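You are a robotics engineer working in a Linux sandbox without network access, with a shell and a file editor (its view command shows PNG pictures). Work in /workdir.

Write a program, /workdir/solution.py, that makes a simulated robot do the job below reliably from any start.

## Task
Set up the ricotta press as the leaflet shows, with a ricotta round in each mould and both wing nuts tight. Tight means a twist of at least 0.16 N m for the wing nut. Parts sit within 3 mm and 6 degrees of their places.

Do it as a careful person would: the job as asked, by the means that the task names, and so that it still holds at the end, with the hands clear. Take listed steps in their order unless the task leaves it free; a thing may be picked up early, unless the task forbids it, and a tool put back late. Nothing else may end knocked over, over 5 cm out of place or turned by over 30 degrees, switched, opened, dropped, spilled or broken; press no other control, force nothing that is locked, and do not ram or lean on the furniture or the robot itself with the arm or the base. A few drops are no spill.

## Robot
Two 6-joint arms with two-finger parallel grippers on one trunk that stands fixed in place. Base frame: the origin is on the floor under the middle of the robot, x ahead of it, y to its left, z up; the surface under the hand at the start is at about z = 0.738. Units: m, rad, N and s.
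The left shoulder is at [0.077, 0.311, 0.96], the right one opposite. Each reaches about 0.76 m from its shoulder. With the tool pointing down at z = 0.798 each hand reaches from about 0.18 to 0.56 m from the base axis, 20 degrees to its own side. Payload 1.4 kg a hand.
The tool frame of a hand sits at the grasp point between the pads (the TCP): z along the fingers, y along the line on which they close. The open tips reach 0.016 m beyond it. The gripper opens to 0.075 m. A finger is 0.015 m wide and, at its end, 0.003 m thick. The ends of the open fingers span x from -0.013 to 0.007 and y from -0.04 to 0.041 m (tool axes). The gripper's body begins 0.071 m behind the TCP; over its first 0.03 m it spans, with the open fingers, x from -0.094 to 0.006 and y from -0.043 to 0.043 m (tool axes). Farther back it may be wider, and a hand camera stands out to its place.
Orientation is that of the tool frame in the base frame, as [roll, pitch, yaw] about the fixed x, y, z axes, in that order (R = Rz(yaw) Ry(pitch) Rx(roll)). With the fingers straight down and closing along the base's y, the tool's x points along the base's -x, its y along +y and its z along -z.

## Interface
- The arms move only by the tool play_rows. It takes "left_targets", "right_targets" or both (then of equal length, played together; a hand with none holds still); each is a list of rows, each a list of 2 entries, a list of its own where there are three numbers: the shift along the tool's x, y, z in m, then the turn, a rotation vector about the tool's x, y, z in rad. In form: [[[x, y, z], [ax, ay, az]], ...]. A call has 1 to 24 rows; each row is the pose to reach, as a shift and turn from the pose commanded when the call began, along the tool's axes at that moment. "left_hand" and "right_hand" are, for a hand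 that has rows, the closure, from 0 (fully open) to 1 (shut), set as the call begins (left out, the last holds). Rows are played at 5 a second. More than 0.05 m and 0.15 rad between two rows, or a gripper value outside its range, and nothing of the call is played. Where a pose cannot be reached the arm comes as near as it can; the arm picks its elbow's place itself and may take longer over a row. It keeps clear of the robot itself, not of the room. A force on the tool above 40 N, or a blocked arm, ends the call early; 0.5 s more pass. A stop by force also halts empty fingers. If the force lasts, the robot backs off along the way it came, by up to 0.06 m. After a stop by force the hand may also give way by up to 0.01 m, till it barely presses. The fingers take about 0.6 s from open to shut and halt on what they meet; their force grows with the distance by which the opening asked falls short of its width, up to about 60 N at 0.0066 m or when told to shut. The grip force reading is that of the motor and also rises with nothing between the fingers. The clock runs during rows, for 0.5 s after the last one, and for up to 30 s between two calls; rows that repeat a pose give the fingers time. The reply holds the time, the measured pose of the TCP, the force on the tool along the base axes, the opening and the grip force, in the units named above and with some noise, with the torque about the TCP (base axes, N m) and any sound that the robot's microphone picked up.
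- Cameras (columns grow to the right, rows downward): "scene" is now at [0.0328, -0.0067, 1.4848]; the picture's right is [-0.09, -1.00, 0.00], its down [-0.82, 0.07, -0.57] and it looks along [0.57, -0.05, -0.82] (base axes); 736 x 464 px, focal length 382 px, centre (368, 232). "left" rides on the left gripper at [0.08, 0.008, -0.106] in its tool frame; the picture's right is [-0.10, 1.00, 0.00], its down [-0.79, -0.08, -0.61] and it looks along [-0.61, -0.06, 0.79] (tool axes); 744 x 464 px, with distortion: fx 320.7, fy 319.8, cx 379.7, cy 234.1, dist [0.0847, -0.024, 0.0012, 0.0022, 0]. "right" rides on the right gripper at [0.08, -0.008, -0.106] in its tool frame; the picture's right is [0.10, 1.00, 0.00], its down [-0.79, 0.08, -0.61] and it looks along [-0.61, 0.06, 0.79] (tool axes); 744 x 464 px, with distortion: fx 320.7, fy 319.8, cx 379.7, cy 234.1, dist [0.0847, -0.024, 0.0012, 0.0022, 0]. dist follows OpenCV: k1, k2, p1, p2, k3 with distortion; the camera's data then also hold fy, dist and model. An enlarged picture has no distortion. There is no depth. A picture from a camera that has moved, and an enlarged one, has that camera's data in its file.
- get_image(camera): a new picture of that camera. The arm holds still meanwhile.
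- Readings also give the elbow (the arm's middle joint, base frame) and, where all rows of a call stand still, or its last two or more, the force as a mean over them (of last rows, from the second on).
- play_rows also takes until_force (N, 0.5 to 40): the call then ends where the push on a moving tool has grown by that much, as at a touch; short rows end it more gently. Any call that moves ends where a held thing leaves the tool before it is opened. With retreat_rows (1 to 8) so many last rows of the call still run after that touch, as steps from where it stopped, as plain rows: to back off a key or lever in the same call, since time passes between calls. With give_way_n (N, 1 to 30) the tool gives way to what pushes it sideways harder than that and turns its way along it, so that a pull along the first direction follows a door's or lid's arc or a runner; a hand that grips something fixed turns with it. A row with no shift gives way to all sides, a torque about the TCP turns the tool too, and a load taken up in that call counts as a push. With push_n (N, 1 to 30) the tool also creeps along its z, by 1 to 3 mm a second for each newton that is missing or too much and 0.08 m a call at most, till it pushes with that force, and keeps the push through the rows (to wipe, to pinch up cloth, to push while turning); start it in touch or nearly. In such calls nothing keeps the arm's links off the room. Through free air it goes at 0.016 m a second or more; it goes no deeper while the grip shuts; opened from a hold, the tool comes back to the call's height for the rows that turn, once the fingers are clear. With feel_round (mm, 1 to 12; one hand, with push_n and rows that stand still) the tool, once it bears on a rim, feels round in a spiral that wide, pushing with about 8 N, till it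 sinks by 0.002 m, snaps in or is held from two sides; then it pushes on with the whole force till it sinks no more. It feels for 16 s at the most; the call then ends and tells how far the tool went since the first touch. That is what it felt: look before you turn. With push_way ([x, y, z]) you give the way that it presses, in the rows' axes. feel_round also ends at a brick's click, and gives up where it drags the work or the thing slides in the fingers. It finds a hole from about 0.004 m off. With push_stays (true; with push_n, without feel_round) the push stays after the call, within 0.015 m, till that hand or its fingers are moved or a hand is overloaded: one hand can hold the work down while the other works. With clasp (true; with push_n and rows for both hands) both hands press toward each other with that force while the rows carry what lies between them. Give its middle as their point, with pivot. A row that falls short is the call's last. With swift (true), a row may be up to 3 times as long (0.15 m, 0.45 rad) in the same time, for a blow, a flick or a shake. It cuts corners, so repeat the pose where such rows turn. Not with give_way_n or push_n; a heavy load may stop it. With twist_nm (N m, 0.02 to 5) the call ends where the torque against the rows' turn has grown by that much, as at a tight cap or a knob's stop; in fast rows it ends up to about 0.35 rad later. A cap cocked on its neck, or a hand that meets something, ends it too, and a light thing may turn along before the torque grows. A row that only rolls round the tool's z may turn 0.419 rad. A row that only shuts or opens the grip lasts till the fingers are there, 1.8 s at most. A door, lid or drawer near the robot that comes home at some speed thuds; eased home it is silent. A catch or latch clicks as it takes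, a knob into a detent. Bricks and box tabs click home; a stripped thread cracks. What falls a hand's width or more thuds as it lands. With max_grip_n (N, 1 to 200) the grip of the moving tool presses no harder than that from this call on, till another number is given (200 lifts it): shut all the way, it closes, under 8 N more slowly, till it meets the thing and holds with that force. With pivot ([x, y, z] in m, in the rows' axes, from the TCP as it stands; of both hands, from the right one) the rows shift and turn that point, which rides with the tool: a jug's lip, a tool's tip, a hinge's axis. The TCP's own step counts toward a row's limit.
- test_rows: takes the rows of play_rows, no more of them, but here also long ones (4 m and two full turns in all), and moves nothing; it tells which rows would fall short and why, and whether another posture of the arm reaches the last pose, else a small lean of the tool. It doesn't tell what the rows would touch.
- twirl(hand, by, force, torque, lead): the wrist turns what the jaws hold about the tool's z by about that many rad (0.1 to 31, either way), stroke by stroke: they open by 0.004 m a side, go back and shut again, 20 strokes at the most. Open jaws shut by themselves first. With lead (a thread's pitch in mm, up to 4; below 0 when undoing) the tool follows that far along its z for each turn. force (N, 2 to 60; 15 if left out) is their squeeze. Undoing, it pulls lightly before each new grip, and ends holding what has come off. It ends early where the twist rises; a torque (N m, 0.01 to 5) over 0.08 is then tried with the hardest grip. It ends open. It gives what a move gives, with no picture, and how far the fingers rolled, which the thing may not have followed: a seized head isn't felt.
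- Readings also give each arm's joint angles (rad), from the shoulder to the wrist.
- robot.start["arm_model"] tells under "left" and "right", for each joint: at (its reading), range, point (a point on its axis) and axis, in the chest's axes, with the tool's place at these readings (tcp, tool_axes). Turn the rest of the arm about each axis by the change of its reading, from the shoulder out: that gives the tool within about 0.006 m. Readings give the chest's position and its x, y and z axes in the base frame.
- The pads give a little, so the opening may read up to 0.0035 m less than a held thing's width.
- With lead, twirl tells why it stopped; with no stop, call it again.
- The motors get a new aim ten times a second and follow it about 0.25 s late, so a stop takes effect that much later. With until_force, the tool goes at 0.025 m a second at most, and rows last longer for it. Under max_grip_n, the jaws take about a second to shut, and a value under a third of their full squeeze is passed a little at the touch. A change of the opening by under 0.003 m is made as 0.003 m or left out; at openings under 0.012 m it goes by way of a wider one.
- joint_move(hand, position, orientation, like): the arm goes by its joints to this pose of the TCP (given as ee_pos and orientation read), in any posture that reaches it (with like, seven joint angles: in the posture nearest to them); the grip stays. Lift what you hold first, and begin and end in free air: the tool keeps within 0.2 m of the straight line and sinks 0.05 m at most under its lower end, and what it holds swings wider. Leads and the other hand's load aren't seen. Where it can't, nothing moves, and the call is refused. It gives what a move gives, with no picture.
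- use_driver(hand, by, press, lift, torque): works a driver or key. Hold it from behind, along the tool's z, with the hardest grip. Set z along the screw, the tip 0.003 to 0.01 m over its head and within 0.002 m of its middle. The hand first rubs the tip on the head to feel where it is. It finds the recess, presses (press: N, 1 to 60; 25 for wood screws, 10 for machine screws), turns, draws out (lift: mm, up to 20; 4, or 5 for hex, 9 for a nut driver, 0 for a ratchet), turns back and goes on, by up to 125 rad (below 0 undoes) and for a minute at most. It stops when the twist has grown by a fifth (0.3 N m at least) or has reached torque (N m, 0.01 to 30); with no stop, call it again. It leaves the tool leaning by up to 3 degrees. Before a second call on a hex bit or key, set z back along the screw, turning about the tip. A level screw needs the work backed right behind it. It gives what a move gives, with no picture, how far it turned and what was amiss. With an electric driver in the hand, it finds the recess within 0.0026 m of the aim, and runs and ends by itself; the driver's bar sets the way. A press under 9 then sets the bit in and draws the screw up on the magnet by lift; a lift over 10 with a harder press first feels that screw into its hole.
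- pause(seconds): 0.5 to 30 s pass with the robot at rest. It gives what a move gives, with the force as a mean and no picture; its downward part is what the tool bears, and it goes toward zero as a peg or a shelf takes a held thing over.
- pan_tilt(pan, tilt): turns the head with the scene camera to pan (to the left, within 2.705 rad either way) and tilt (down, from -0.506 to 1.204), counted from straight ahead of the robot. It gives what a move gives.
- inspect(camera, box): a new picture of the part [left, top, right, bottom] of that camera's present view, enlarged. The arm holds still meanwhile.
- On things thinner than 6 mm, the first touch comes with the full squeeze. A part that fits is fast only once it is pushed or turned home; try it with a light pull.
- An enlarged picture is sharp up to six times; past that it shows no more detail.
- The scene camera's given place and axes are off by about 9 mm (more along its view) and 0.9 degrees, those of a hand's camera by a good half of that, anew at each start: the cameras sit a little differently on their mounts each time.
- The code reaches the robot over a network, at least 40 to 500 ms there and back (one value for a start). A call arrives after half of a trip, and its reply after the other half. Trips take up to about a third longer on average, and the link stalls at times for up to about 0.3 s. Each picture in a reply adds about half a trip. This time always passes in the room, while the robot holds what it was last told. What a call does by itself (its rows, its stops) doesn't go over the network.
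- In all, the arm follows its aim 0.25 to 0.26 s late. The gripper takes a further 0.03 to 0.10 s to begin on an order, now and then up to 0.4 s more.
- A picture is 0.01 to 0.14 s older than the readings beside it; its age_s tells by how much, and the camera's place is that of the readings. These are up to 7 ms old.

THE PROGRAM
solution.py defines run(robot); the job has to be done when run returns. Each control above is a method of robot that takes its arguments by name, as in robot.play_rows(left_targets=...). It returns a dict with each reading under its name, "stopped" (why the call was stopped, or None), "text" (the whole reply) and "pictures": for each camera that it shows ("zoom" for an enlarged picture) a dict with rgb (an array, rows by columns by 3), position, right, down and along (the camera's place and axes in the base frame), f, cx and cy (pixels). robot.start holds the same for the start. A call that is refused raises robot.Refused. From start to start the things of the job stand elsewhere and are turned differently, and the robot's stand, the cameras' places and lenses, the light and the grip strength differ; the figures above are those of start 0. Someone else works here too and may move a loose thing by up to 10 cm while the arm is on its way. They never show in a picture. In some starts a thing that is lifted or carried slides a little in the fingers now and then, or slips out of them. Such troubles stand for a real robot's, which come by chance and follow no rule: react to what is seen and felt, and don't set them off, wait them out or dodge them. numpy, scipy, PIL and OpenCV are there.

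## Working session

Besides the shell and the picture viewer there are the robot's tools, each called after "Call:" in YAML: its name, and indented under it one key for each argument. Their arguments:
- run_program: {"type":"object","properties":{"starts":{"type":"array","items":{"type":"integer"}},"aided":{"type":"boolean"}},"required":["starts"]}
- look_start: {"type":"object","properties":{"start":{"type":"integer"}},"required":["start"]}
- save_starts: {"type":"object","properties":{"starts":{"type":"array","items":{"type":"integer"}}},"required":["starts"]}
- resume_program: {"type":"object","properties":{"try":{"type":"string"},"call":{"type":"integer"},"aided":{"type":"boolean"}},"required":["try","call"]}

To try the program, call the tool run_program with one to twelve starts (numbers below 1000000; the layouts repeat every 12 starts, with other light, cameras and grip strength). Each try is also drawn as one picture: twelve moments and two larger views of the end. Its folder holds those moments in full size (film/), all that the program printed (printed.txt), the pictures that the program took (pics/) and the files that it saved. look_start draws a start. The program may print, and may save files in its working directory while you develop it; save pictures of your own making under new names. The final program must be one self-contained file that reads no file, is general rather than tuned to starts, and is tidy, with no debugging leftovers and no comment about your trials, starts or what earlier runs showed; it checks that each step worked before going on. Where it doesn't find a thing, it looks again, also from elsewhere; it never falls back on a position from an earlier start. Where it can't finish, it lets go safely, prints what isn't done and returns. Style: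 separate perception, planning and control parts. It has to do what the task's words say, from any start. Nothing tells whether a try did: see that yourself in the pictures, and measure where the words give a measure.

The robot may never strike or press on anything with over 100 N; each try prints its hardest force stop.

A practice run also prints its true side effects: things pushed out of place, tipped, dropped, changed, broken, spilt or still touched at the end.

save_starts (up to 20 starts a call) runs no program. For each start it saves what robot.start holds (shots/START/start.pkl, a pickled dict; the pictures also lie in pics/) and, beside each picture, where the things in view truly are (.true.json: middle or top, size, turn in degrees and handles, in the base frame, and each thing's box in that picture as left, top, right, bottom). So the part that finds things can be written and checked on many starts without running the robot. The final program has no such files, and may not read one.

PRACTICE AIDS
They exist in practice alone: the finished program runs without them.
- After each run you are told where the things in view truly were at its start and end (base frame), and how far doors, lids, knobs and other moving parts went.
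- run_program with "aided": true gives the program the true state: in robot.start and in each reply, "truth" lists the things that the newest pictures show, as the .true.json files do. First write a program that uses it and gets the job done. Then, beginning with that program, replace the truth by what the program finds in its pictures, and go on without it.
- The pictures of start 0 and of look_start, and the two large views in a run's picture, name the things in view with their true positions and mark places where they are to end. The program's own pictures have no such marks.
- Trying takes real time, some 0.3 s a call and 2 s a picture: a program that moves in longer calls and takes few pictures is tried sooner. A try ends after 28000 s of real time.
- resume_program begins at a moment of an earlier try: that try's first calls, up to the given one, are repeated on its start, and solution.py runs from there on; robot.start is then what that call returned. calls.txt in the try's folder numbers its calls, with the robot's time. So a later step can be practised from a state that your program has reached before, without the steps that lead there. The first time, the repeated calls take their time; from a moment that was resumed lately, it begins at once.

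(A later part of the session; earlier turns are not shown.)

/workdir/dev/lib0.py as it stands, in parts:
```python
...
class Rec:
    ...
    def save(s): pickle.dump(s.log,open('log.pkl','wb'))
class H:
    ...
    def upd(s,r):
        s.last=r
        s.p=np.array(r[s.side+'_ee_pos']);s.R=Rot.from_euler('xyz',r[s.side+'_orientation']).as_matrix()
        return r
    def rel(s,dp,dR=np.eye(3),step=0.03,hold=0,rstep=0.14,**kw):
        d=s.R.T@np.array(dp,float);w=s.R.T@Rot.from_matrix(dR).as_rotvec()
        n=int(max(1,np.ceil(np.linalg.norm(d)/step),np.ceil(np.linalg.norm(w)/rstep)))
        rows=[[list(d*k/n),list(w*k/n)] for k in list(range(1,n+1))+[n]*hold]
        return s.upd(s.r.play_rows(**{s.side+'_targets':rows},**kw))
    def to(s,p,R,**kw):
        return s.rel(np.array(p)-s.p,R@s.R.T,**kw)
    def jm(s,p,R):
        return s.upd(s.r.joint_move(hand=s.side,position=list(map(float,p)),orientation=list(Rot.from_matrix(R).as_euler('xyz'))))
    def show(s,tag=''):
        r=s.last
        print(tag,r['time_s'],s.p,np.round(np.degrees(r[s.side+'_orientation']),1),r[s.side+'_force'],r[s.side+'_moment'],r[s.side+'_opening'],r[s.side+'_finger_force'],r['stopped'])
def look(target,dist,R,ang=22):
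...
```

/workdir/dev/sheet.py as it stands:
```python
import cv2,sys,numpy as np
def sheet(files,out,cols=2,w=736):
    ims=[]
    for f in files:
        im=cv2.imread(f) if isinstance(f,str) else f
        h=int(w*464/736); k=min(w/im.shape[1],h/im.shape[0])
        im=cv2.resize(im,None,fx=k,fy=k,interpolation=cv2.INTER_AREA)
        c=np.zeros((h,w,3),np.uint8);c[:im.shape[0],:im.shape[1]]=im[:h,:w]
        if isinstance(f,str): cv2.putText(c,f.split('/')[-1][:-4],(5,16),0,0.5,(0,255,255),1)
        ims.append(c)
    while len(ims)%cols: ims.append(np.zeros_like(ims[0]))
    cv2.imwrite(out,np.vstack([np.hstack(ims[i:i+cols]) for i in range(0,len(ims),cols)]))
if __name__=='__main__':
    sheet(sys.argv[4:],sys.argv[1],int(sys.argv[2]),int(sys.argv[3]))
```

View /tmp/a.png

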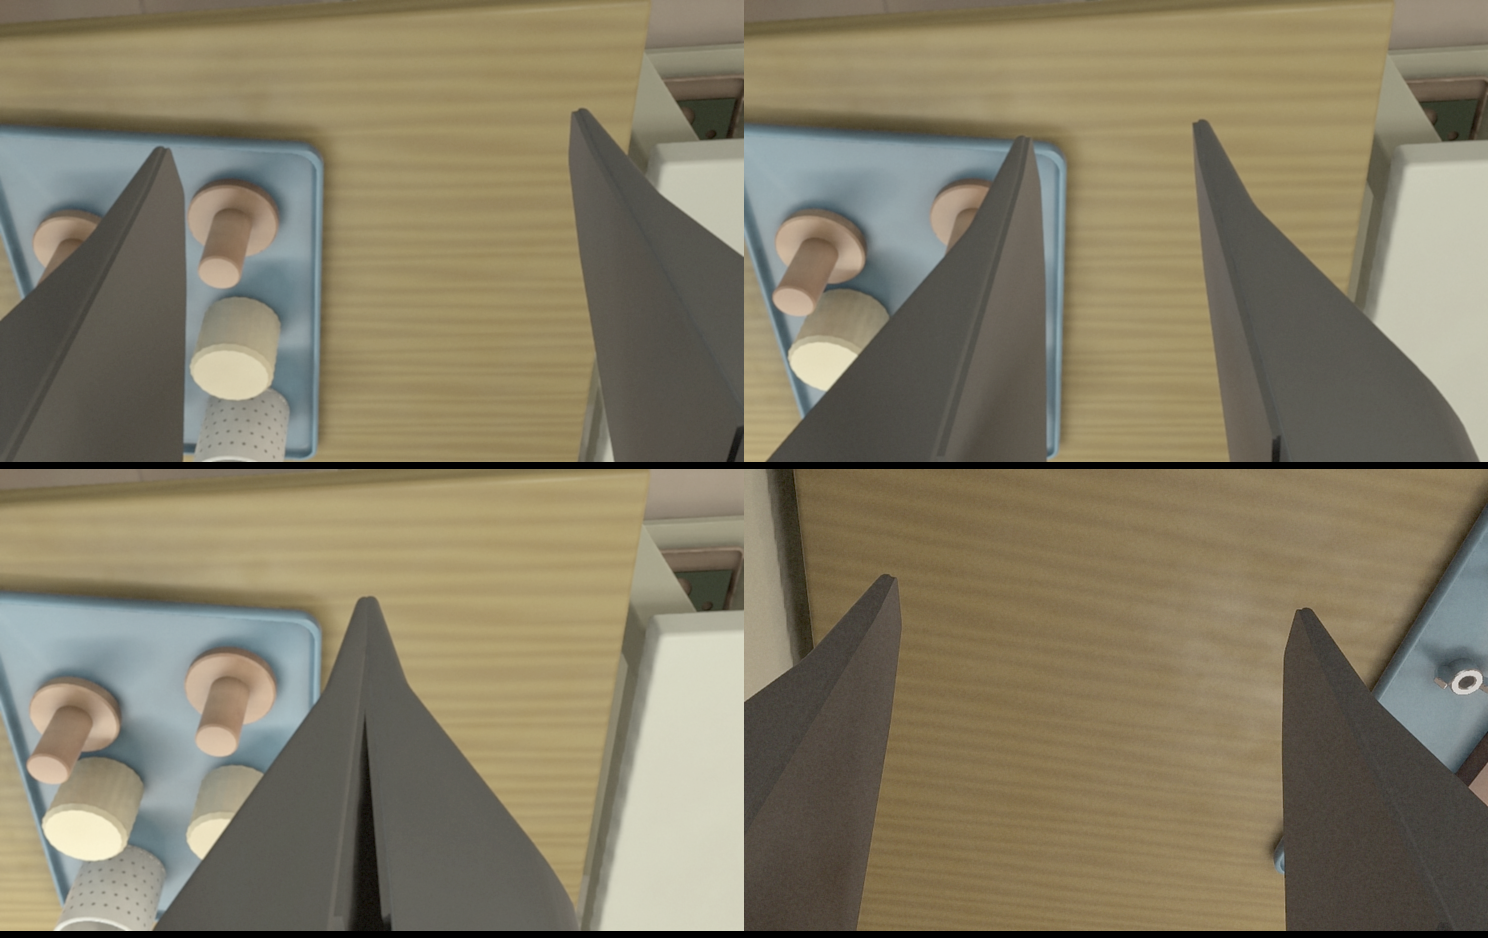

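```bash
cd /workdir; cat > dev/p1_geometry.py <<'EOF'
import cv2
import numpy as np
from scipy.spatial.transform import Rotation

# ----------------------------------------------------------------------------
# Geometry.  Poses are 4 x 4 matrices; lengths are in metres, angles in radians.
# ----------------------------------------------------------------------------
MM = 0.001
DEG = np.pi / 180
UP = np.array([0.0, 0.0, 1.0])


def rigid(rotation=None, shift=(0, 0, 0)):
    pose = np.eye(4)
    if rotation is not None:
        pose[:3, :3] = rotation
    pose[:3, 3] = shift
    return pose


def shifted(x=0.0, y=0.0, z=0.0):
    return rigid(None, (x, y, z))


def turned(axis, angle):
    """A turn about the x (0), y (1) or z (2) axis."""
    i, j = (axis + 1) % 3, (axis + 2) % 3
    pose = np.eye(4)
    pose[i, i] = pose[j, j] = np.cos(angle)
    pose[j, i] = np.sin(angle)
    pose[i, j] = -pose[j, i]
    return pose


def upright(place, yaw=0.0):
    return shifted(*place) @ turned(2, yaw)


def inverse(pose):
    return rigid(pose[:3, :3].T, -pose[:3, :3].T @ pose[:3, 3])


def apply(pose, points):
    return np.asarray(points, float) @ pose[:3, :3].T + pose[:3, 3]


def from_twist(twist):
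    """The pose for six numbers: a shift, then a rotation vector."""
    return rigid(Rotation.from_rotvec(twist[3:]).as_matrix(), twist[:3])


def to_twist(pose):
    return np.concatenate([pose[:3, 3], Rotation.from_matrix(pose[:3, :3]).as_rotvec()])


def yaw_of(pose):
    return np.arctan2(pose[1, 0], pose[0, 0])


def lean_of(pose):
    return np.arccos(np.clip(pose[2, 2], -1, 1))


def wrapped(angle, period=2 * np.pi):
    return (angle + period / 2) % period - period / 2


def norm(vector):
    return float(np.linalg.norm(vector))


class Tube:
    """A solid cylinder along z, with an optional bore."""

    def __init__(self, radius, low, high, bore=0.0, x=0.0):
        self.radius, self.low, self.high, self.bore, self.x = radius, low, high, bore, x

    def depth_along(self, points, rays):
        """The share of each ray (point + t * ray, t in 0..1) that runs inside."""
        px, py, dx, dy = points[:, 0] - self.x, points[:, 1], rays[:, 0], rays[:, 1]
        dz = np.where(np.abs(rays[:, 2]) < 1e-9, 1e-9, rays[:, 2])
        ta, tb = (self.low - points[:, 2]) / dz, (self.high - points[:, 2]) / dz
        first, last = np.maximum(np.minimum(ta, tb), 0), np.minimum(np.maximum(ta, tb), 1)
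        a, b = dx * dx + dy * dy + 1e-14, px * dx + py * dy

        def within(radius):
            root = np.sqrt(np.maximum(b * b - a * (px * px + py * py - radius ** 2), 0))
            return np.maximum(np.minimum((root - b) / a, last) - np.maximum((-root - b) / a, first), 0)

        return within(self.radius) - (within(self.bore) if self.bore else 0)

    def distance(self, points):
        out = np.hypot(points[:, 0] - self.x, points[:, 1]) - self.radius
        over = np.maximum(self.low - points[:, 2], points[:, 2] - self.high)
        return np.minimum(np.maximum(out, over), 0) + np.hypot(np.maximum(out, 0), np.maximum(over, 0))


class Convex:
    """A solid bounded by planes: normal . p <= offset."""

    def __init__(self, normals, offsets):
        lengths = np.linalg.norm(normals, axis=1)
        self.normals = np.asarray(normals, float) / lengths[:, None]
        self.offsets = np.asarray(offsets, float) / lengths

    def depth_along(self, points, rays):
        slack, rate = self.offsets - points @ self.normals.T, rays @ self.normals.T
        t = slack / np.where(np.abs(rate) < 1e-12, 1e-12, rate)
        first = np.where(rate <= -1e-12, t, 0).max(axis=1, initial=0)
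        last = np.where(rate > -1e-12, t, 1).min(axis=1, initial=1)
        return np.maximum(last - first, 0)

    def distance(self, points):
        beyond = points @ self.normals.T - self.offsets
        return np.minimum(beyond.max(axis=1), 0) + np.linalg.norm(np.maximum(beyond, 0), axis=1)


def block(low, high):
    return Convex(np.vstack([np.eye(3), -np.eye(3)]), np.concatenate([high, -np.asarray(low, float)]))


class Shape:
    """The edges by which a thing is seen, and the solids by which it hides or blocks.

    circles: (x, z, radius), level; walls: (x, radius, low, high), upright
    cylinders whose silhouettes show; lines: polylines of corner points.
    """

    def __init__(self, circles=(), walls=(), lines=(), solids=()):
        self.circles, self.walls, self.solids = circles, walls, solids
        self.segments = [(np.array(a, float), np.array(b, float))
                         for line in lines for a, b in zip(line, line[1:])]

    def outline(self, eye, step):
        """Points and unit tangents along the edges, as seen from eye."""
        points, tangents, segments = [], [], list(self.segments)
        for x, z, radius in self.circles:
            angles = np.linspace(0, 2 * np.pi, max(12, int(2 * np.pi * radius / step)), endpoint=False)
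            cos, sin, zero = np.cos(angles), np.sin(angles), 0 * angles
            points.append(np.column_stack([x + radius * cos, radius * sin, zero + z]))
            tangents.append(np.column_stack([-sin, cos, zero]))
        for x, radius, low, high in self.walls:
            away = np.hypot(eye[0] - x, eye[1])
            if away > 1.5 * radius:
                for sign in (-1, 1):
                    angle = np.arctan2(eye[1], eye[0] - x) + sign * np.arccos(radius / away)
                    foot = np.array([x + radius * np.cos(angle), radius * np.sin(angle), 0])
                    segments.append((foot + low * UP, foot + high * UP))
        for a, b in segments:
            count = max(1, int(norm(b - a) / step))
            points.append(a + np.outer((np.arange(count) + 0.5) / count, b - a))
            tangents.append(np.tile((b - a) / norm(b - a), (count, 1)))
        if not points:
            return np.zeros((0, 3)), np.zeros((0, 3))
        return np.vstack(points), np.vstack(tangents)


class Body:
    """A shape at a pose."""

    def __init__(self, shape, pose, kind=None):
        self.shape, self.pose, self.kind = shape, pose, kind

    @property
    def place(self):
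        return self.pose[:3, 3]

    def at(self, pose):
        return Body(self.shape, pose, self.kind)

    def hides(self, points, eye):
        back = inverse(self.pose)
        local = apply(back, points)
        rays = apply(back, eye) - local
        lengths = np.linalg.norm(rays, axis=1)
        hidden = np.zeros(len(points), bool)
        for solid in self.shape.solids:
            hidden |= solid.depth_along(local, rays) * lengths > 0.5 * MM
        return hidden

    def distance(self, points):
        local = apply(inverse(self.pose), points)
        return np.min([solid.distance(local) for solid in self.shape.solids], axis=0)

EOF
cat > dev/p3_fit.py <<'EOF'
# ----------------------------------------------------------------------------
# Perception: fitting shapes to the edges in pictures
# ----------------------------------------------------------------------------
class View:
    """An undistorted picture with its camera.  The pose's axes are right, down, along."""

    def __init__(self, picture):
        self.rgb = np.asarray(picture["rgb"])[:, :, :3]
        self.focal = float(picture["f"])
        self.centre = np.array([picture["cx"], picture["cy"]], float)
        self.size = np.array(self.rgb.shape[1::-1])
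        axes = np.column_stack([picture["right"], picture["down"], picture["along"]])
        self.pose = rigid(Rotation.from_matrix(axes).as_matrix(), picture["position"])
        self.screens = []
        self._slopes = None

    @property
    def eye(self):
        return self.pose[:3, 3]

    @property
    def slopes(self):
        """Colour gradients along columns and rows, with the exposure evened out."""
        if self._slopes is None:
            image = self.rgb.astype(np.float32)
            image = cv2.GaussianBlur(22 * np.sqrt(image * (100 / (image.mean() + 1)) + 12), (0, 0), 0.9)
            self._slopes = [cv2.Sobel(image, -1, *order, ksize=3) / 8 for order in ((1, 0), (0, 1))]
        return self._slopes

    def project(self, points):
        local = apply(inverse(self.pose), points)
        return self.centre + self.focal * local[..., :2] / np.maximum(local[..., 2:], 1e-3)

    def shows(self, pixels, border=2):
        return np.all((pixels > border) & (pixels < self.size - 1 - border), axis=-1)

    def on_level(self, pixels, height):
        """Where the rays through these pixels meet a level plane."""
        flat = (np.atleast_2d(pixels) - self.centre) / self.focal
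        rays = np.column_stack([flat, np.ones(len(flat))]) @ self.pose[:3, :3].T
        return self.eye + rays * ((height - self.eye[2]) / rays[:, 2:])

    def colours(self, points):
        pixels = self.project(points)
        x, y = np.round(pixels[self.shows(pixels)]).astype(int).T
        return self.rgb[y, x].astype(float)

    def outline(self, bodies, others=(), spacing=7):
        """The visible edge points of the bodies, their pixels and their normals in the picture."""
        points, tangents = [], []
        for body in bodies:
            eye = apply(inverse(body.pose), self.eye)
            p, t = body.shape.outline(eye, spacing * norm(eye) / self.focal)
            points.append(apply(body.pose, p))
            tangents.append(t @ body.pose[:3, :3].T)
        points, tangents = np.vstack(points), np.vstack(tangents)
        keep = self.shows(self.project(points))
        for body in [*bodies, *others, *self.screens]:
            keep[keep] = ~body.hides(points[keep], self.eye)
        points, tangents = points[keep], tangents[keep]
        pixels = self.project(points)
        along = self.project(points + 1e-4 * tangents) - pixels
        along /= np.linalg.norm(along, axis=1, keepdims=True) + 1e-12
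        return points, pixels, np.column_stack([-along[:, 1], along[:, 0]])

    def edges_across(self, pixels, normals, reach):
        """Offsets and strengths (0..1) of the edges met along each normal."""
        steps = np.arange(-reach - 1, reach + 2, dtype=np.float32)
        nx, ny = normals[:, :1].astype(np.float32), normals[:, 1:].astype(np.float32)
        x, y = pixels[:, :1].astype(np.float32) + steps * nx, pixels[:, 1:].astype(np.float32) + steps * ny
        gx, gy = (sum(cv2.remap(slope, x - k * ny, y + k * nx, cv2.INTER_LINEAR) for k in (-2, 0, 2)) / 3
                  for slope in self.slopes)
        across = np.linalg.norm(gx * nx[..., None] + gy * ny[..., None], axis=2)
        along = np.linalg.norm(gy * nx[..., None] - gx * ny[..., None], axis=2)
        before, here, after = across[:, :-2], across[:, 1:-1], across[:, 2:]
        peak = (here > before) & (here >= after)
        offsets = steps[1:-1] + peak * 0.5 * (before - after) / np.minimum(before - 2 * here + after, -1e-6)
        contrast = np.maximum(here - 1.5 * along[:, 1:-1] - 0.7, 0)
        return offsets, peak * contrast / (contrast + 3.5)

    def edge_maps(self, shrink, bins=12):
        """Coarse maps of the edge strength, one for each direction of the normal."""
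        gx, gy = self.slopes
        xx, yy, xy = (cv2.GaussianBlur(m.sum(axis=2), (0, 0), 1.0) for m in (gx * gx, gy * gy, gx * gy))
        contrast = np.maximum(np.sqrt(np.hypot(xx - yy, 2 * xy)) - 1.0, 0)
        strength, direction = contrast / (contrast + 4), 0.5 * np.arctan2(2 * xy, xx - yy)
        maps = []
        for k in range(bins):
            match = strength * np.exp(-0.5 * (wrapped(direction - k * np.pi / bins, np.pi) / 0.2) ** 2)
            match = cv2.resize(match.astype(np.float32), None, fx=1 / shrink, fy=1 / shrink,
                               interpolation=cv2.INTER_AREA)
            maps.append(cv2.GaussianBlur(match, (0, 0), 0.7))
        return maps


class Fit:
    """A rigid motion that lays bodies onto their edges; score is their mean support, 0..1."""

    def __init__(self, motion, score=0.0, count=0, cost=0.0):
        self.motion, self.score, self.count, self.cost = motion, score, count, cost

    @property
    def merit(self):
        return self.score - 0.002 * self.cost


def pixel_rates(view, points, frame):
    """How each point's pixel moves with the six numbers of a twist in frame: (n, 2, 6)."""
    local = apply(inverse(view.pose), points)
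    axes = (view.pose[:3, :3].T @ frame[:3, :3]).T
    arms = (points - frame[:3, 3]) @ view.pose[:3, :3]
    moves = np.stack([np.broadcast_to(a, arms.shape) for a in axes] + [np.cross(a, arms) for a in axes], axis=2)
    depth = local[:, 2, None, None]
    return view.focal * (moves[:, :2] - moves[:, 2:] * local[:, :2, None] / depth) / depth


def refine(views, bodies, frame, spread, others=(), twist=np.zeros(6), blurs=(6, 3, 1.5, 1)):
    """Move the bodies as one until their outline lies on the pictures' edges.

    The motion is a twist in frame; spread is what is expected of its six numbers.
    """
    twist, spread = np.array(twist, float), np.asarray(spread, float)
    for blur in blurs:
        motion = frame @ from_twist(twist) @ inverse(frame)
        moved = [body.at(motion @ body.pose) for body in bodies]
        rates, offsets, strengths = [], [], []
        for view in views:
            points, pixels, normals = view.outline(moved, others)
            if len(points):
                rates.append(np.einsum("ni,nij->nj", normals, pixel_rates(view, points, motion @ frame)))
                found = view.edges_across(pixels, normals, int(2.5 * blur) + 2)
                offsets.append(found[0])
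                strengths.append(found[1])
        if sum(map(len, rates)) < 10:
            return Fit(motion)
        rates, offsets, strengths = np.vstack(rates) * spread, np.vstack(offsets), np.vstack(strengths)
        trust = min(1.0, 60 / len(rates)) / (0.25 + 0.1 * blur ** 2)
        step = np.zeros(6)
        for _ in range(6):
            support = strengths * np.exp(-0.5 * ((offsets - (rates @ step)[:, None]) / blur) ** 2)
            shares = support ** 2 / ((support ** 2).sum(axis=1, keepdims=True) + 0.03)
            step = np.linalg.solve(trust * rates.T @ (rates * shares.sum(axis=1)[:, None]) + np.eye(6),
                                   trust * rates.T @ (shares * offsets).sum(axis=1) - twist / spread)
        twist = to_twist(from_twist(twist) @ from_twist(step * spread))
    return Fit(frame @ from_twist(twist) @ inverse(frame), float(support.max(axis=1).mean()), len(rates),
               float(np.sum((twist / spread) ** 2)))


def correlate(maps, pixels, normals, shrink, reach):
    """The mean edge support of an outline for every shift of up to reach cells."""
    bins = np.round(np.arctan2(normals[:, 1], normals[:, 0]) * len(maps) / np.pi).astype(int) % len(maps)
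    cells = np.round((pixels + 0.5) / shrink - 0.5).astype(int)
    padded = {k: cv2.copyMakeBorder(maps[k], *[reach + 1] * 4, cv2.BORDER_CONSTANT) for k in set(bins)}
    total = np.zeros((2 * reach + 1,) * 2, np.float32)
    for (x, y), k in zip(cells + 1, bins):
        total += padded[k][y:y + 2 * reach + 1, x:x + 2 * reach + 1]
    return total / max(len(bins), 1)


def peaks_of(scores, count):
    rows, columns = np.nonzero(scores >= cv2.dilate(scores, np.ones((5, 5), np.uint8)))
    order = np.argsort(-scores[rows, columns])[:count]
    return [(float(scores[r, c]), np.array([c, r], float)) for r, c in zip(rows[order], columns[order])]


def search(views, bodies, frame, spread, others=(), turns=(0.0,), tries=5):
    """Like refine, for a rough guess: first slide the outline over the first picture."""
    view, spread, shrink = views[0], np.asarray(spread, float), 3
    maps, seeds = view.edge_maps(shrink), []
    for turn in turns:
        start = np.array([0, 0, 0, 0, 0, turn])
        motion = frame @ from_twist(start) @ inverse(frame)
        points, pixels, normals = view.outline([body.at(motion @ body.pose) for body in bodies], others)
        if len(points) < 10:
            continue
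        rate = pixel_rates(view, points, frame).mean(axis=0) * spread
        scatter = rate @ rate.T + np.eye(2)
        reach = int(min(3.5 * np.sqrt(scatter.diagonal().max()), 300) / shrink) + 1
        for score, cell in peaks_of(correlate(maps, pixels, normals, shrink, reach), tries):
            unlikely = rate.T @ np.linalg.solve(scatter, (cell - reach) * shrink)
            seeds.append((score * np.exp(-0.02 * unlikely @ unlikely), start + unlikely * spread))
    seeds.sort(key=lambda seed: -seed[0])
    fits = [refine(views, bodies, frame, spread, others, twist) for _, twist in seeds[:tries]]
    fits.append(refine(views, bodies, frame, spread, others))
    most = max(fit.count for fit in fits)
    return max(fits, key=lambda fit: fit.merit * min(1.0, 1.3 * fit.count / max(most, 1)))

EOF
cat > dev/core.py <<'EOF'
import glob as _g, pickle, sys, os
for _f in sorted(_g.glob('/workdir/dev/p[0-9]_*.py')):
    exec(compile(open(_f).read(),_f,'exec'))
np.set_printoptions(precision=4,suppress=True,linewidth=170)
from sheet import sheet
def load(n):
    return pickle.load(open(sorted(_g.glob('/workdir/runs/%03d_*'%n if isinstance(n,int) else '/workdir/runs/'+n))[-1]+'/log.pkl','rb'))
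def draw(view,bodies,others=(),im=None,col=(0,0,255),k=1,spacing=7):
    if im is None: im=cv2.resize((255*(view.rgb[:,:,::-1]/255.)**0.75).astype(np.uint8),None,fx=k,fy=k,interpolation=cv2.INTER_CUBIC)
    if bodies:
      for p in view.outline(bodies,others,spacing)[1]:
        cv2.circle(im,tuple(np.round(((p+.5)*k-.5)*16).astype(int)),12,col,-1,cv2.LINE_AA,4)
    return im
EOF
cat > /tmp/c.py <<'EOF'
import sys; sys.path.insert(0,'/workdir/dev')
from core import *
log=load(5)
v=View([r for n,k,r in log if n=='inspect'][0]['pictures']['zoom'])
s=0.257/.24;z0=.742
def P(px,h): return v.on_level(px,z0+h*s)[0]
for hb in (0.018,0.02):
  a,b=P((217,240),hb),P((539,305),hb);c=(a+b)/2;F=inverse(upright([c[0],c[1],z0],np.arctan2(*(a-b)[1::-1])))
  f=lambda px,h: apply(F,P(px,h))/s*1000
  print(c,'feet',f((217,240),hb),f((539,305),hb),'tips',f((166,82),.175),f((552,155),.175))
  print('tray',[f(p,hb+.009) for p in ((267,169),(530,218),(494,367),(214,313))])
  print('ring',[f(p,hb+.008) for p in ((310,252),(440,278),(254,250),(260,250),(496,280),(490,280))])
  print('board',[f(p,hb) for p in ((224,148),(592,215),(552,412),(150,327))],'spout',[f(p,hb+.009) for p in ((393,152),(427,158))])
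EOF
python3 /tmp/c.py
```

```text
[0.4704 0.0088 0.7613] feet [101.7974   0.      18.    ] [-101.7974    0.       18.    ] tips [101.8194   4.05   175.    ] [-100.9206    4.5254  175.    ]
tray [array([ 85.0866, -52.9413,  27.    ]), array([-84.7871, -54.3808,  27.    ]), array([-85.1652,  51.4193,  27.    ]), array([83.5402, 54.2913, 27.    ])]
ring [array([40.8714, -0.0713, 26.    ]), array([-40.6226,  -0.1773,  26.    ]), array([74.5469,  6.3357, 26.    ]), array([70.9833,  5.501 , 26.    ]), array([-73.7308,  -6.4912,  26.    ]), array([-70.2189,  -5.6687,  26.    ])]
board [array([120.5279, -68.5784,  18.    ]), array([-121.4635,  -71.4539,   18.    ]), array([-122.8343,   67.4295,   18.    ]), array([120.5559,  67.552 ,  18.    ])] spout [array([ 10.6846, -84.1236,  27.    ]), array([-11.6437, -84.4704,  27.    ])]
[0.4691 0.0088 0.7634] feet [101.4947   0.      20.    ] [-101.4947    0.       20.    ] tips [102.2448   2.9022 175.    ] [-100.4953    3.3775  175.    ]
tray [array([ 84.8244, -52.7662,  29.    ]), array([-84.5373, -54.2014,  29.    ]), array([-84.9143,  51.2799,  29.    ]), array([83.2826, 54.1433, 29.    ])]
ring [array([40.7432, -0.0573, 28.    ]), array([-40.5055,  -0.163 ,  28.    ]), array([74.3174,  6.3304, 28.    ]), array([70.7646,  5.4983, 28.    ]), array([-73.514 ,  -6.4579,  28.    ]), array([-70.0127,  -5.6379,  28.    ])]
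board [array([120.1695, -68.3744,  20.    ]), array([-121.1024,  -71.2414,   20.    ]), array([-122.4691,   67.229 ,   20.    ]), array([120.1974,  67.3511,  20.    ])] spout [array([ 10.6466, -83.8545,  29.    ]), array([-11.6144, -84.2002,  29.    ])]
```

```bash
cd /workdir; cat > dev/p2_arm.py <<'EOF'
# ----------------------------------------------------------------------------
# The robot: kinematics and the room that a hand takes up
# ----------------------------------------------------------------------------
SIDES = {"left": 1, "right": -1}
UPPER_ARM, FOREARM, FOREARM_BEND = 0.264, np.hypot(0.245, 0.06), np.arctan2(0.06, 0.245)
SHOULDER_OUT, WRIST_DROP, WRIST_IN_TOOL = 0.02, 0.074, np.array([-0.044, 0.0, -0.1663])
JOINT_LOW = np.array([-2.583, -1.536, 0.035, -1.536, 0.035, -2.059])
JOINT_HIGH = np.array([3.019, 2.059, 3.054, 1.536, 3.107, 2.059])
FINGERS_DOWN = turned(1, np.pi)
FULL_OPENING = 0.075
TIP_REACH = 0.016


def shoulder_of(side):
    return np.array([0.06, 0.3 * SIDES[side], 0.96])


def bearing(side, place):
    """The direction of a place as seen from an arm's shoulder."""
    away = np.asarray(place)[:2] - shoulder_of(side)[:2]
    return np.arctan2(away[1], away[0])


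def tool_pose(place, heading, tilt):
    """Fingers down, then tilted to point along heading; the camera trails behind."""
    return upright(place, heading) @ turned(1, -tilt) @ FINGERS_DOWN


def reach_margin(side, tool):
    """How far a tool pose is from the arm's limits, in radians; below 0 it is out of reach."""
    wrist = apply(tool, WRIST_IN_TOOL) - shoulder_of(side)
    swing = np.arctan2(wrist[1], wrist[0])
    hand = turned(2, -swing) @ tool @ FINGERS_DOWN
    pitch, roll = np.arctan2(hand[0, 2], hand[2, 2]), np.arctan2(hand[1, 0], hand[1, 1])
    sway = -np.arcsin(np.clip(hand[1, 2], -1, 1))
    out = np.hypot(wrist[0], wrist[1]) - SHOULDER_OUT + WRIST_DROP * np.sin(pitch)
    up = wrist[2] + WRIST_DROP * np.cos(pitch)
    span = np.hypot(out, up)
    slack = (UPPER_ARM + FOREARM - span - 0.004) * 10
    if slack < 0 or span < 0.2:
        return min(slack, -0.01)
    lift = np.pi / 2 - np.arctan2(up, out) - np.arccos(
        (UPPER_ARM ** 2 + span ** 2 - FOREARM ** 2) / (2 * UPPER_ARM * span))
    forearm = FOREARM_BEND - np.arctan2(up - UPPER_ARM * np.cos(lift), out - UPPER_ARM * np.sin(lift))
    sign = SIDES[side]
    joints = np.array([-sign * swing, lift, np.pi / 2 + forearm - lift, np.pi / 2 + pitch - forearm,
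                       np.pi / 2 + sign * sway, sign * roll])
    return float(min(slack, (joints - JOINT_LOW).min(), (JOINT_HIGH - joints).min()))


def grid(xs, ys, zs):
    return np.stack(np.meshgrid(xs, ys, zs), axis=-1).reshape(-1, 3)


def finger_section(z):
    """A finger at height z of the tool frame: its back edge (x) and its thickness."""
    return (np.interp(z, [-0.07, -0.058, -0.045, 0.0, 0.016], [-0.094, -0.094, -0.06, -0.016, -0.004]),
            np.interp(z, [-0.07, -0.06, -0.005, 0.016], [0.024, 0.024, 0.006, 0.003]))


def hand_points(opening):
    """Points on the outside of a gripper with its camera, in the tool frame."""
    points = [grid(np.linspace(-0.094, 0.006, 9), np.linspace(-0.043, 0.043, 8), [-0.071, -0.1]),
              grid(np.linspace(-0.08, -0.008, 4), np.linspace(-0.036, 0.036, 4), [-0.13, -0.16, -0.2]),
              grid(np.linspace(0.0, 0.07, 7), [-0.012, 0.012], [-0.116]),
              grid([0.068, 0.086, 0.104], [-0.024, -0.008, 0.008, 0.024], [-0.098, -0.13])]
    for z in np.linspace(-0.07, TIP_REACH, 10):
        back, thick = finger_section(z)
        across = opening / 2 + np.array([0, thick])
        points.append(grid(np.linspace(back, 0.006, int((0.006 - back) / 0.011) + 2), [*across, *-across], [z]))
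    return np.vstack(points)

EOF
cat > solution.py <<'EOF'
import sys; sys.path.insert(0,'/workdir/dev')
from core import *
from lib0 import Rec,H
def run(robot):
    robot=Rec(robot)
    try: main(robot)
    finally: robot.save()
def main(robot):
    rng=np.random.default_rng(1)
    r=robot.start
    L=H(robot,'left');R=H(robot,'right')
    park={'left':[0.22,0.5,1.0],'right':[0.22,-0.5,1.0]}
    L.jm(park['left'],FINGERS_DOWN[:3,:3]);R.jm(park['right'],FINGERS_DOWN[:3,:3])
    r=robot.get_image(camera='scene');P=r['pictures']['scene']
    b=[t for t in r['truth'] if t['name']=='press base'][0];z0=b['foot_top_z'][0];top=b['foot_top_z'][1];s=b['size'][0]/.24
    F=upright([*b['centre'][:2],z0],b['yaw']*DEG)@shifted(0,0.01*s)
    obst=[Body(Shape(solids=[Tube(0.005,0,0.175*s,x=k*0.102*s) for k in(-1,1)]+[block([-1,-1,-.1],[1,1,0.07])]),F)]
    def box(c,half):
        d=np.array(c)-P['position'];z=d@P['along']
        u=P['cx']+P['f']*(d@P['right'])/z;v=P['cy']+P['f']*(d@P['down'])/z;h=P['f']*half/z
        return [float(u-h),float(v-h*.63),float(u+h),float(v+h*.63)]
    robot.inspect(camera='scene',box=box(b['centre'],0.22))
    robot.inspect(camera='scene',box=box([b['centre'][0],b['centre'][1],z0],0.52))
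    pts=hand_points(0.075)
    def free(h,T): return reach_margin(h.side,T)>0.05 and obst[0].distance(apply(T,pts)).min()>0.025
    for h in (L,R):
        for cl in (0.3,0.6,1.0,0):
            h.rel([0,0,0],hold=2,**{h.side+'_hand':cl})
            robot.inspect(camera=h.side,box=[220,140,540,340])
        c=F[:3,3]+[0,0,0.04]
        T=tool_pose([c[0]-0.08,c[1]+0.1*SIDES[h.side],top+0.06],bearing(h.side,c),20*DEG)
        h.to(T[:3,3],T[:3,:3])
        n=0
        for it in range(20000):
            az=bearing(h.side,c)+rng.uniform(-100,100)*DEG
            T=tool_pose([0,0,0],az,rng.uniform(-5,40)*DEG)
            ang=rng.uniform(18,32)*DEG;dist=rng.uniform(0.2,0.36)
            T[:3,3]=c+rng.normal(0,0.015,3)-T[:3,:3]@(dist*np.array([-np.sin(ang),0,np.cos(ang)])+[0.08,0,-0.106])
            if not free(h,T): continue
            w=Rotation.from_matrix(T[:3,:3]@h.R.T).as_rotvec()
            if norm(w)>1.6: continue
            if not all(free(h,rigid(Rotation.from_rotvec(w*k).as_matrix()@h.R,h.p+k*(T[:3,3]-h.p))) for k in np.linspace(0.1,1,14)): continue
            h.to(T[:3,3],T[:3,:3]);h.show()
            robot.inspect(camera=h.side,box=[190,20,570,257]);n+=1
            if n%6==0:
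                for d in ([0,0,-4],[3,0,0],[-3,0,0],[0,3,0],[0,-3,0],[0,0,10]):
                    h.rel(np.array(d)*MM);robot.inspect(camera=h.side,box=[190,20,570,257])
            if n==18: break
        h.rel([0,0,top+0.06-h.p[2]]);h.jm(park[h.side],FINGERS_DOWN[:3,:3])
EOF
```

```text
(no output)
```

Call:
run_program:
  starts: [10,9]
  aided: true

```text
start 10: the program ran to its end; ended at 162 s after 171 calls; force stops 0; side effects: none; picture: runs/008_start10/film.png
truly, at the start (base frame, m): press base middle [0.471, 0.014, 0.818], turned -62.0 degrees; cheese mould middle [0.525, 0.372, 0.766], turned -86.0 degrees; ricotta round middle [0.434, 0.366, 0.758], turned -86.0 degrees; wooden follower middle [0.343, 0.359, 0.761], turned -86.0 degrees; rod spacer middle [0.522, -0.281, 0.746], turned -89.0 degrees; cheese mould middle [0.532, 0.276, 0.766], turned -86.0 degrees; ricotta round middle [0.441, 0.27, 0.758], turned -86.0 degrees; wooden follower middle [0.35, 0.263, 0.761], turned -86.0 degrees; rod spacer middle [0.59, -0.279, 0.746], turned -89.0 degrees; pressing bar middle [0.483, -0.217, 0.744], turned 1.0 degrees; wing nut middle [0.448, -0.282, 0.747], turned -89.0 degrees; wing nut middle [0.379, -0.284, 0.747], turned -89.0 degrees; curd tray middle [0.438, 0.318, 0.739], turned -86.0 degrees; press bar tray middle [0.484, -0.252, 0.738], turned -89.0 degrees; leaflet middle [0.75, 0.1, 0.865], turned -80.0 degrees
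truly, at the end (base frame, m): press base middle [0.471, 0.014, 0.818], turned -62.0 degrees; cheese mould middle [0.525, 0.372, 0.766], turned -86.0 degrees; ricotta round middle [0.434, 0.366, 0.758], turned -86.0 degrees; wooden follower middle [0.343, 0.359, 0.761], turned -86.0 degrees; rod spacer middle [0.522, -0.281, 0.746], turned -89.0 degrees; cheese mould middle [0.532, 0.276, 0.766], turned -86.0 degrees; ricotta round middle [0.441, 0.27, 0.758], turned -86.0 degrees; wooden follower middle [0.35, 0.263, 0.761], turned -86.0 degrees; rod spacer middle [0.59, -0.279, 0.746], turned -89.0 degrees; pressing bar middle [0.483, -0.217, 0.744], turned 1.0 degrees; wing nut middle [0.448, -0.282, 0.747], turned -89.0 degrees; wing nut middle [0.379, -0.284, 0.747], turned -89.0 degrees; curd tray middle [0.438, 0.318, 0.739], turned -86.0 degrees; press bar tray middle [0.484, -0.252, 0.738], turned -89.0 degrees
 0.0745 0.0 None
 61.3 [0.3932 0.0157 0.8991] [ 179.8   23.5 -178.5] [3.4, -3.0, 0.6] [0.0, 0.06, -0.02] 0.0745 0.1 None
 63.6 [ 0.3942 -0.04    0.8553] [-178.8   29.1 -136.6] [-0.6, 1.5, 0.5] [0.0, 0.0, -0.03] 0.0745 0.0 None
 65.6 [0.4391 0.0001 0.9156] [ 179.9    8.6 -148.1] [2.2, -0.5, -0.4] [0.07, -0.03, 0.03] 0.0745 0.2 None
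 67.5 [ 0.3385 -0.0074  0.9288] [ 179.4   16.  -170.7] [2.7, -3.9, 0.6] [-0.05, 0.04, 0.04] 0.0745 0.0 None
 70.4 [0.3751 0.1686 0.9122] [179.1  35.4 122.6] [1.5, -0.3, -0.8] [-0.01, -0.05, 0.03] 0.0745 0.1 None
 95.3 [0.388  0.0386 0.8752] [179.5  26.9 164.6] [-3.3, -5.4, -1.0] [0.06, 0.02, 0.0] 0.0749 0.0 None
 97.4 [0.4087 0.014  0.8706] [-179.1   28.2 -167.9] [3.1, 4.4, -0.4] [-0.07, 0.03, -0.04] 0.0749 0.0 None
 100.3 [ 0.4338 -0.1136  0.8731] [-179.2   40.7 -100.3] [-2.9, -0.9, 0.1] [-0.03, -0.03, -0.06] 0.0749 0.0 None
 103.0 [ 0.3542 -0.0672  0.9259] [-179.9   28.4 -155.9] [-1.6, -1.8, -1.2] [0.03, -0.05, 0.05] 0.0749 0.0 None
 105.5 [ 0.4421 -0.0447  0.9174] [-179.6    5.4 -121.8] [0.1, 1.7, 1.1] [-0.04, 0.03, -0.04] 0.0749 0.0 None
 107.4 [ 0.4505 -0.011   0.857 ] [ 180.    15.7 -115. ] [6.1, 3.8, -0.2] [-0.05, 0.01, -0.01] 0.0749 0.1 None
 117.0 [ 0.4171 -0.0509  0.9093] [ 179.7   10.4 -131. ] [3.6, 2.9, 0.1] [0.03, 0.01, 0.02] 0.0749 0.0 None
 119.1 [ 0.4295 -0.0865  0.8623] [ 179.9   39.2 -124.4] [3.5, 2.3, -0.4] [-0.04, 0.03, -0.08] 0.0749 0.1 None
 121.1 [ 0.4491 -0.0117  0.884 ] [ 179.4   15.1 -153.6] [-6.5, -4.5, -0.6] [-0.02, -0.06, 0.07] 0.0749 0.0 None
 122.8 [0.4101 0.025  0.8786] [-179.    16.  -170.6] [2.1, 1.9, -1.1] [-0.01, -0.02, 0.05] 0.0749 0.0 None
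 125.3 [ 0.4328 -0.098   0.8597] [-179.2   23.9 -115.5] [2.9, 1.9, -0.8] [-0.04, 0.01, -0.06] 0.0749 0.0 None
 128.6 [0.4105 0.011  0.8869] [178.9  16.1 162.8] [-3.4, -4.5, -1.1] [0.04, 0.0, 0.07] 0.0749 0.1 None
 137.9 [0.3706 0.045  0.9157] [-179.4   21.9  158.7] [1.0, 1.5, -0.4] [0.02, 0.01, 0.02] 0.0749 0.0 None
 140.6 [ 0.4576 -0.0118  0.8806] [-179.7   12.4 -140.7] [-4.0, -2.6, -0.6] [0.02, -0.08, -0.03] 0.0749 0.0 None
 142.5 [ 0.4127 -0.005   0.9114] [-179.9   19.5 -163.9] [1.8, 1.6, -0.6] [-0.01, -0.01, 0.02] 0.0749 0.0 None
 145.6 [ 0.4654 -0.142   0.907 ] [-178.8   13.9  -88.8] [-3.7, -2.0, -1.3] [-0.02, -0.04, -0.05] 0.0749 0.0 None
 148.1 [ 0.4567 -0.0342  0.9282] [ 179.2   15.7 -142.4] [-6.6, -3.5, -2.7] [0.06, -0.01, 0.05] 0.0749 0.0 None
 151.0 [0.4352 0.0274 0.8462] [-179.9    5.5  146.2] [-4.1, -4.2, -0.8] [0.0, 0.0, 0.06] 0.0749 0.2 None

start 9: the program ran to its end; ended at 190 s after 171 calls; force stops 0; side effects: none; picture: runs/008_start9/film.png
truly, at the start (base frame, m): press base middle [0.482, -0.056, 0.842], turned -96.0 degrees; cheese mould middle [0.574, 0.279, 0.785], turned -91.0 degrees; ricotta round middle [0.475, 0.282, 0.777], turned -91.0 degrees; wooden follower middle [0.376, 0.284, 0.78], turned -91.0 degrees; rod spacer middle [0.509, -0.331, 0.764], turned -98.0 degrees; cheese mould middle [0.572, 0.187, 0.785], turned -91.0 degrees; ricotta round middle [0.473, 0.189, 0.777], turned -91.0 degrees; wooden follower middle [0.374, 0.191, 0.78], turned -91.0 degrees; rod spacer middle [0.572, -0.34, 0.764], turned -98.0 degrees; pressing bar middle [0.483, -0.263, 0.762], turned -8.0 degrees; wing nut middle [0.44, -0.322, 0.765], turned -98.0 degrees; wing nut middle [0.376, -0.313, 0.765], turned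 -98.0 degrees; curd tray middle [0.474, 0.235, 0.755], turned -91.0 degrees; press bar tray middle [0.478, -0.297, 0.756], turned -98.0 degrees
truly, at the end (base frame, m): press base middle [0.482, -0.056, 0.842], turned -96.0 degrees; cheese mould middle [0.574, 0.279, 0.785], turned -91.0 degrees; ricotta round middle [0.475, 0.282, 0.777], turned -91.0 degrees; wooden follower middle [0.376, 0.284, 0.78], turned -91.0 degrees; rod spacer middle [0.509, -0.331, 0.764], turned -98.0 degrees; cheese mould middle [0.572, 0.187, 0.785], turned -91.0 degrees; ricotta round middle [0.473, 0.189, 0.777], turned -91.0 degrees; wooden follower middle [0.374, 0.191, 0.78], turned -91.0 degrees; rod spacer middle [0.572, -0.34, 0.764], turned -98.0 degrees; pressing bar middle [0.483, -0.263, 0.762], turned -8.0 degrees; wing nut middle [0.44, -0.322, 0.765], turned -98.0 degrees; wing nut middle [0.376, -0.313, 0.765], turned -98.0 degrees; press bar tray middle [0.478, -0.297, 0.756], turned -98.0 degrees; curd tray middle [0.474, 0.235, 0.755], turned -91.0 degrees
0.1 None
 73.0 [0.4224 0.0302 0.9459] [179.8  25.8 123.6] [2.1, -1.8, -0.4] [0.04, -0.03, 0.06] 0.0749 0.0 None
 76.0 [ 0.3924 -0.0608  0.9271] [-179.4   26.2 -176.7] [-4.7, 6.8, -1.8] [0.02, -0.06, -0.03] 0.0749 0.1 None
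 79.1 [0.4197 0.0567 0.8939] [180.   33.4 127.7] [3.6, -1.2, 0.2] [-0.01, 0.04, 0.05] 0.0749 0.1 None
 82.3 [ 0.4116 -0.0733  0.8758] [-179.1   32.8 -173.2] [-3.7, 6.1, -0.1] [-0.08, 0.04, 0.0] 0.0749 0.0 None
 84.3 [ 0.3793 -0.0346  0.9014] [179.3  32.5 162.5] [2.5, -2.8, 0.7] [0.0, 0.02, 0.03] 0.0749 0.1 None
 112.7 [ 0.4421 -0.0802  0.9247] [ 179.8    8.8 -155.6] [-5.8, -3.6, -1.6] [0.03, -0.04, 0.0] 0.0749 0.0 None
 115.2 [ 0.3811 -0.0374  0.9415] [-179.2   27.   167.6] [2.2, 2.9, 0.7] [-0.01, 0.04, 0.04] 0.0749 0.0 None
 117.7 [ 0.3732 -0.0737  0.976 ] [-179.8    8.4 -164.7] [-3.6, -2.3, -1.4] [0.01, -0.04, -0.06] 0.0749 0.1 None
 121.1 [ 0.4669 -0.0284  0.8959] [-179.9   -3.   116.9] [-6.7, -3.4, -1.7] [-0.04, -0.04, 0.04] 0.0749 0.0 None
 124.1 [ 0.4403 -0.0412  0.9411] [-180.     8.9  175.1] [4.7, 2.4, 0.8] [0.02, 0.01, -0.05] 0.0749 0.0 None
 127.1 [ 0.4164 -0.1307  0.9366] [-179.1   28.9 -125.6] [0.6, 0.9, 0.2] [0.01, 0.01, -0.06] 0.0749 0.0 None
 139.9 [ 0.4292 -0.0533  0.904 ] [179.   34.9 172.9] [-2.9, -3.3, -1.5] [0.04, -0.03, 0.08] 0.0749 0.1 None
 141.7 [ 0.4526 -0.0774  0.8931] [179.9  30.8 174.1] [-5.0, -2.9, -0.9] [0.02, -0.03, -0.07] 0.0749 0.0 None
 143.9 [ 0.375  -0.0359  0.9348] [-179.3   27.4  173.5] [-0.4, -2.4, -1.9] [0.06, -0.03, 0.05] 0.0749 0.0 None
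 146.3 [ 0.4163 -0.0785  0.8779] [-179.7   37.1 -155.3] [0.7, 1.4, 0.3] [-0.04, 0.06, -0.05] 0.0749 0.1 None
 149.0 [ 0.3653 -0.0277  0.9197] [179.2  35.2 158. ] [-3.0, -4.8, -1.3] [0.03, -0.04, 0.0] 0.0749 0.0 None
 151.7 [ 0.3862 -0.1237  0.8995] [-179.5   37.9 -154. ] [1.3, 1.3, 0.0] [0.0, 0.05, -0.03] 0.0749 0.0 None
 163.8 [ 0.3062 -0.078   0.9279] [ 179.8   35.2 -173. ] [0.1, 0.5, -1.3] [0.08, -0.01, 0.03] 0.0749 0.1 None
 166.0 [ 0.3955 -0.0229  0.8969] [179.4  26.8 156.6] [-4.6, -3.9, -1.2] [0.03, -0.02, 0.03] 0.0749 0.1 None
 168.2 [ 0.424  -0.0535  0.8889] [-179.5   28.2 -176.1] [3.5, 2.6, -0.2] [-0.03, 0.02, -0.04] 0.0749 0.0 None
 170.4 [ 0.361  -0.119   0.9528] [ 179.8   30.4 -164.4] [3.1, 2.1, 1.1] [-0.01, -0.03, -0.02] 0.0749 0.0 None
 172.8 [ 0.4499 -0.0465  0.9067] [-179.7   10.   162.9] [-6.1, -3.6, -1.8] [0.0, -0.04, 0.02] 0.0749 0.1 None
 176.1 [ 0.4571 -0.082   0.8751] [ 179.5   16.1 -123.3] [0.1, 0.8, -1.6] [-0.05, -0.01, 0.0] 0.0749 0.2 None
```

```bash
cd /workdir; cat > dev/cad.py <<'EOF'
import sys; sys.path.insert(0,'/workdir/dev')
from core import *
def views_of(log):
    out=[];last=log[0][2]
    for n,k,r in log:
        if 'left_ee_pos' in r: last=r
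        if n=='inspect':
            v=View(r['pictures']['zoom']);v.cam=k['camera'];v.reply=last;v.box=k['box']
            if v.cam!='scene':
                v.tool=rigid(Rotation.from_euler('xyz',last[v.cam+'_orientation']).as_matrix(),last[v.cam+'_ee_pos'])
                v.opening=last[v.cam+'_opening'];v.q=np.array(last[v.cam+'_joint angles'])[[0,1,3,4,5,6]]
            out.append(v)
    return out
def bundle(make,params,free,items,iters=6,blurs=(2.5,1.5,1.2,1,1,1),spread=[.01]*3+[.1]*3):
    """items: list of [view,pose,s]; refines poses and shared params."""
    params=dict(params)
    for blur in blurs:
        A=[];B=[];nf=len(free);Hs=np.eye(nf)*0.5;gs=np.zeros(nf);keep=[];sc=[]
        for it in items:
            v,T,s=it[:3]
            sh=make(params,s,v);b=Body(sh,T);eye=apply(inverse(T),v.eye)
            pts,pix,nrm=v.outline([b])
            if len(pts)<10: keep.append(None);continue
            loc=apply(inverse(T),pts)
            step=7*norm(eye)/v.focal
            full,_=sh.outline(eye,step)
            from scipy.spatial import cKDTree
            idx=cKDTree(full).query(loc)[1]
            Jp=[]
            for f in free:
                for e in (1e-4,-1e-4,3e-5):
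                    q=dict(params);q[f]+=e
                    f2,_=make(q,s,v).outline(eye,step)
                    if len(f2)==len(full): break
                Jp.append(np.einsum('ni,ni->n',nrm,v.project(apply(T,f2[idx]))-pix)/e)
            Jp=np.array(Jp).T
            Jt=np.einsum('ni,nij->nj',nrm,pixel_rates(v,pts,T))
            off,st=v.edges_across(pix,nrm,int(2.5*blur)+2)
            sup=st*np.exp(-.5*(off/blur)**2);sh_=sup**2/((sup**2).sum(1,keepdims=True)+.03)
            w=sh_.sum(1);rw=(sh_*off).sum(1);sc.append(sup.max(1).mean())
            Htt=Jt.T@(Jt*w[:,None])+np.diag(1/np.array(it[3] if len(it)>3 else spread)**2);Htp=Jt.T@(Jp*w[:,None]);gt=Jt.T@rw
            Hs+=Jp.T@(Jp*w[:,None])-Htp.T@np.linalg.solve(Htt,Htp);gs+=Jp.T@rw-Htp.T@np.linalg.solve(Htt,gt)
            keep.append((Htt,Htp,gt))
        d=np.linalg.solve(Hs,gs)*1.3
        for f,x in zip(free,d): params[f]+=x
        for it,k in zip(items,keep):
            if k: it[1]=it[1]@from_twist(np.linalg.solve(k[0],k[2]-k[1]@d))
        print('blur',blur,'score %.3f'%np.mean(sc),' '.join('%s=%.2f'%(f,params[f]) for f in free))
    return params
def press(p,s,v=None):
    k=s*MM;g=lambda n:p[n]*k
    def rim(a,b,z): return [(g('sp'),-b,z),(a,-b,z),(a,b,z),(-a,b,z),(-a,-b,z),(-g('sp'),-b,z)]
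    circles=[];walls=[];solids=[block([-120*k,-65*k,0],[120*k,65*k,g('hb')]),]
    for x in (-1,1):
        circles+=[(x*g('xr'),g('hr'),g('ro')),(x*g('xr'),g('hr2'),g('ri')),(x*g('xd'),g('top'),g('rt'))]
        walls+=[(x*g('xd'),g('rd'),g('th'),g('top')-1.5*k)]
        solids+=[Tube(g('ro'),0,g('hr'),g('ri'),x*g('xr')),Tube(g('rd')-.1*k,0,g('top')-1.2*k,x=x*g('xd'))]
    lines=[rim(g('a'),g('b'),g('ht')),rim(g('a2'),g('b2'),g('ht'))]
    return Shape(circles,walls,lines,solids)
PP=dict(sp=12,hb=20,xr=40.7,hr=28,hr2=28,ro=34,ri=31,xd=101.5,top=175,rt=3,rd=4,th=150,a=84.7,b=53,a2=83.2,b2=51.5,ht=29)
def finger_solids(opening):
    out=[]
    for sg in (-1,1):
        pts=[]
        from scipy.spatial import ConvexHull
        for z in (-0.07,-0.058,0.018):
            back,th=finger_section(z)
            for x in (back,0.008):
                for y in (-0.002,th+0.002): pts.append([x,sg*(opening/2+y),z])
        e=ConvexHull(pts).equations;out.append(Convex(e[:,:3],-e[:,3]))
    return out+[block([-.094,-.065,-.1],[.008,.065,-.062])]
if __name__=='__main__':
    items=[];ims=[]
    for name in ('008_start10','008_start9'):
        log=load(name);b=[t for r in log if 'truth' in r[2] for t in r[2]['truth'] if t['name']=='press base'][0]
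        s=b['size'][0]/.24;F=upright([*b['centre'][:2],b['foot_top_z'][0]],b['yaw']*DEG)@shifted(0,0.01*s)
        for i,v in enumerate(views_of(log)):
            if v.box[1]==140: continue
            if v.cam!='scene': v.screens=[Body(Shape(solids=finger_solids(v.opening)),v.tool)]
            body=Body(press(PP,s),F)
            fr=F if v.cam=='scene' else rigid(None,apply(v.tool,WRIST_IN_TOOL))
            f=search([v],[body],fr,[.01]*3+([.02]*3 if v.cam=='scene' else [.05]*3),turns=(-.05,0,.05))
            v.name=name;v.F=F;v.score=f.score
            items.append([v,f.motion@F,s])
            if len(items)%24==1: ims.append(draw(v,[body.at(f.motion@F)],im=draw(v,[body],col=(255,0,0))))
    print(np.round([it[0].score for it in items],2))
    sheet(ims[:6],'/tmp/a.png',2,736)
    for it in items: it[0]._slopes=None
    pickle.dump(items,open('/tmp/items.pkl','wb'))
EOF
time python3 dev/cad.py
```

```text
[0.58 0.75 0.54 0.52 0.53 0.6  0.58 0.52 0.51 0.51 0.52 0.51 0.5  0.5  0.56 0.55 0.49 0.51 0.54 0.58 0.57 0.57 0.57 0.58 0.58 0.57 0.66 0.63 0.6  0.63 0.55 0.49 0.5
 0.5  0.5  0.5  0.51 0.5  0.67 0.67 0.62 0.5  0.61 0.64 0.65 0.64 0.63 0.64 0.64 0.63 0.66 0.63 0.67 0.72 0.46 0.69 0.72 0.7  0.72 0.71 0.71 0.7  0.69 0.68 0.67 0.68
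 0.65 0.7  0.69 0.69 0.69 0.69 0.69 0.7  0.64 0.66 0.61 0.6  0.6  0.6  0.59 0.61 0.62 0.61 0.62 0.61 0.61 0.61 0.58 0.63 0.6  0.6  0.64 0.63 0.62 0.61 0.61 0.58 0.6
 0.62 0.54 0.63 0.62 0.63 0.59 0.58 0.58 0.59 0.58 0.58 0.58 0.59 0.58 0.63 0.63 0.57 0.63 0.54 0.53 0.55 0.55 0.54 0.55 0.53 0.6  0.56 0.65 0.63 0.63 0.64 0.64 0.64
 0.64 0.64 0.64 0.65 0.66 0.63 0.62 0.64 0.6  0.45 0.43 0.42 0.42 0.42 0.45 0.43]
real	0m24.771s
user	0m23.487s
sys	0m1.395s
```

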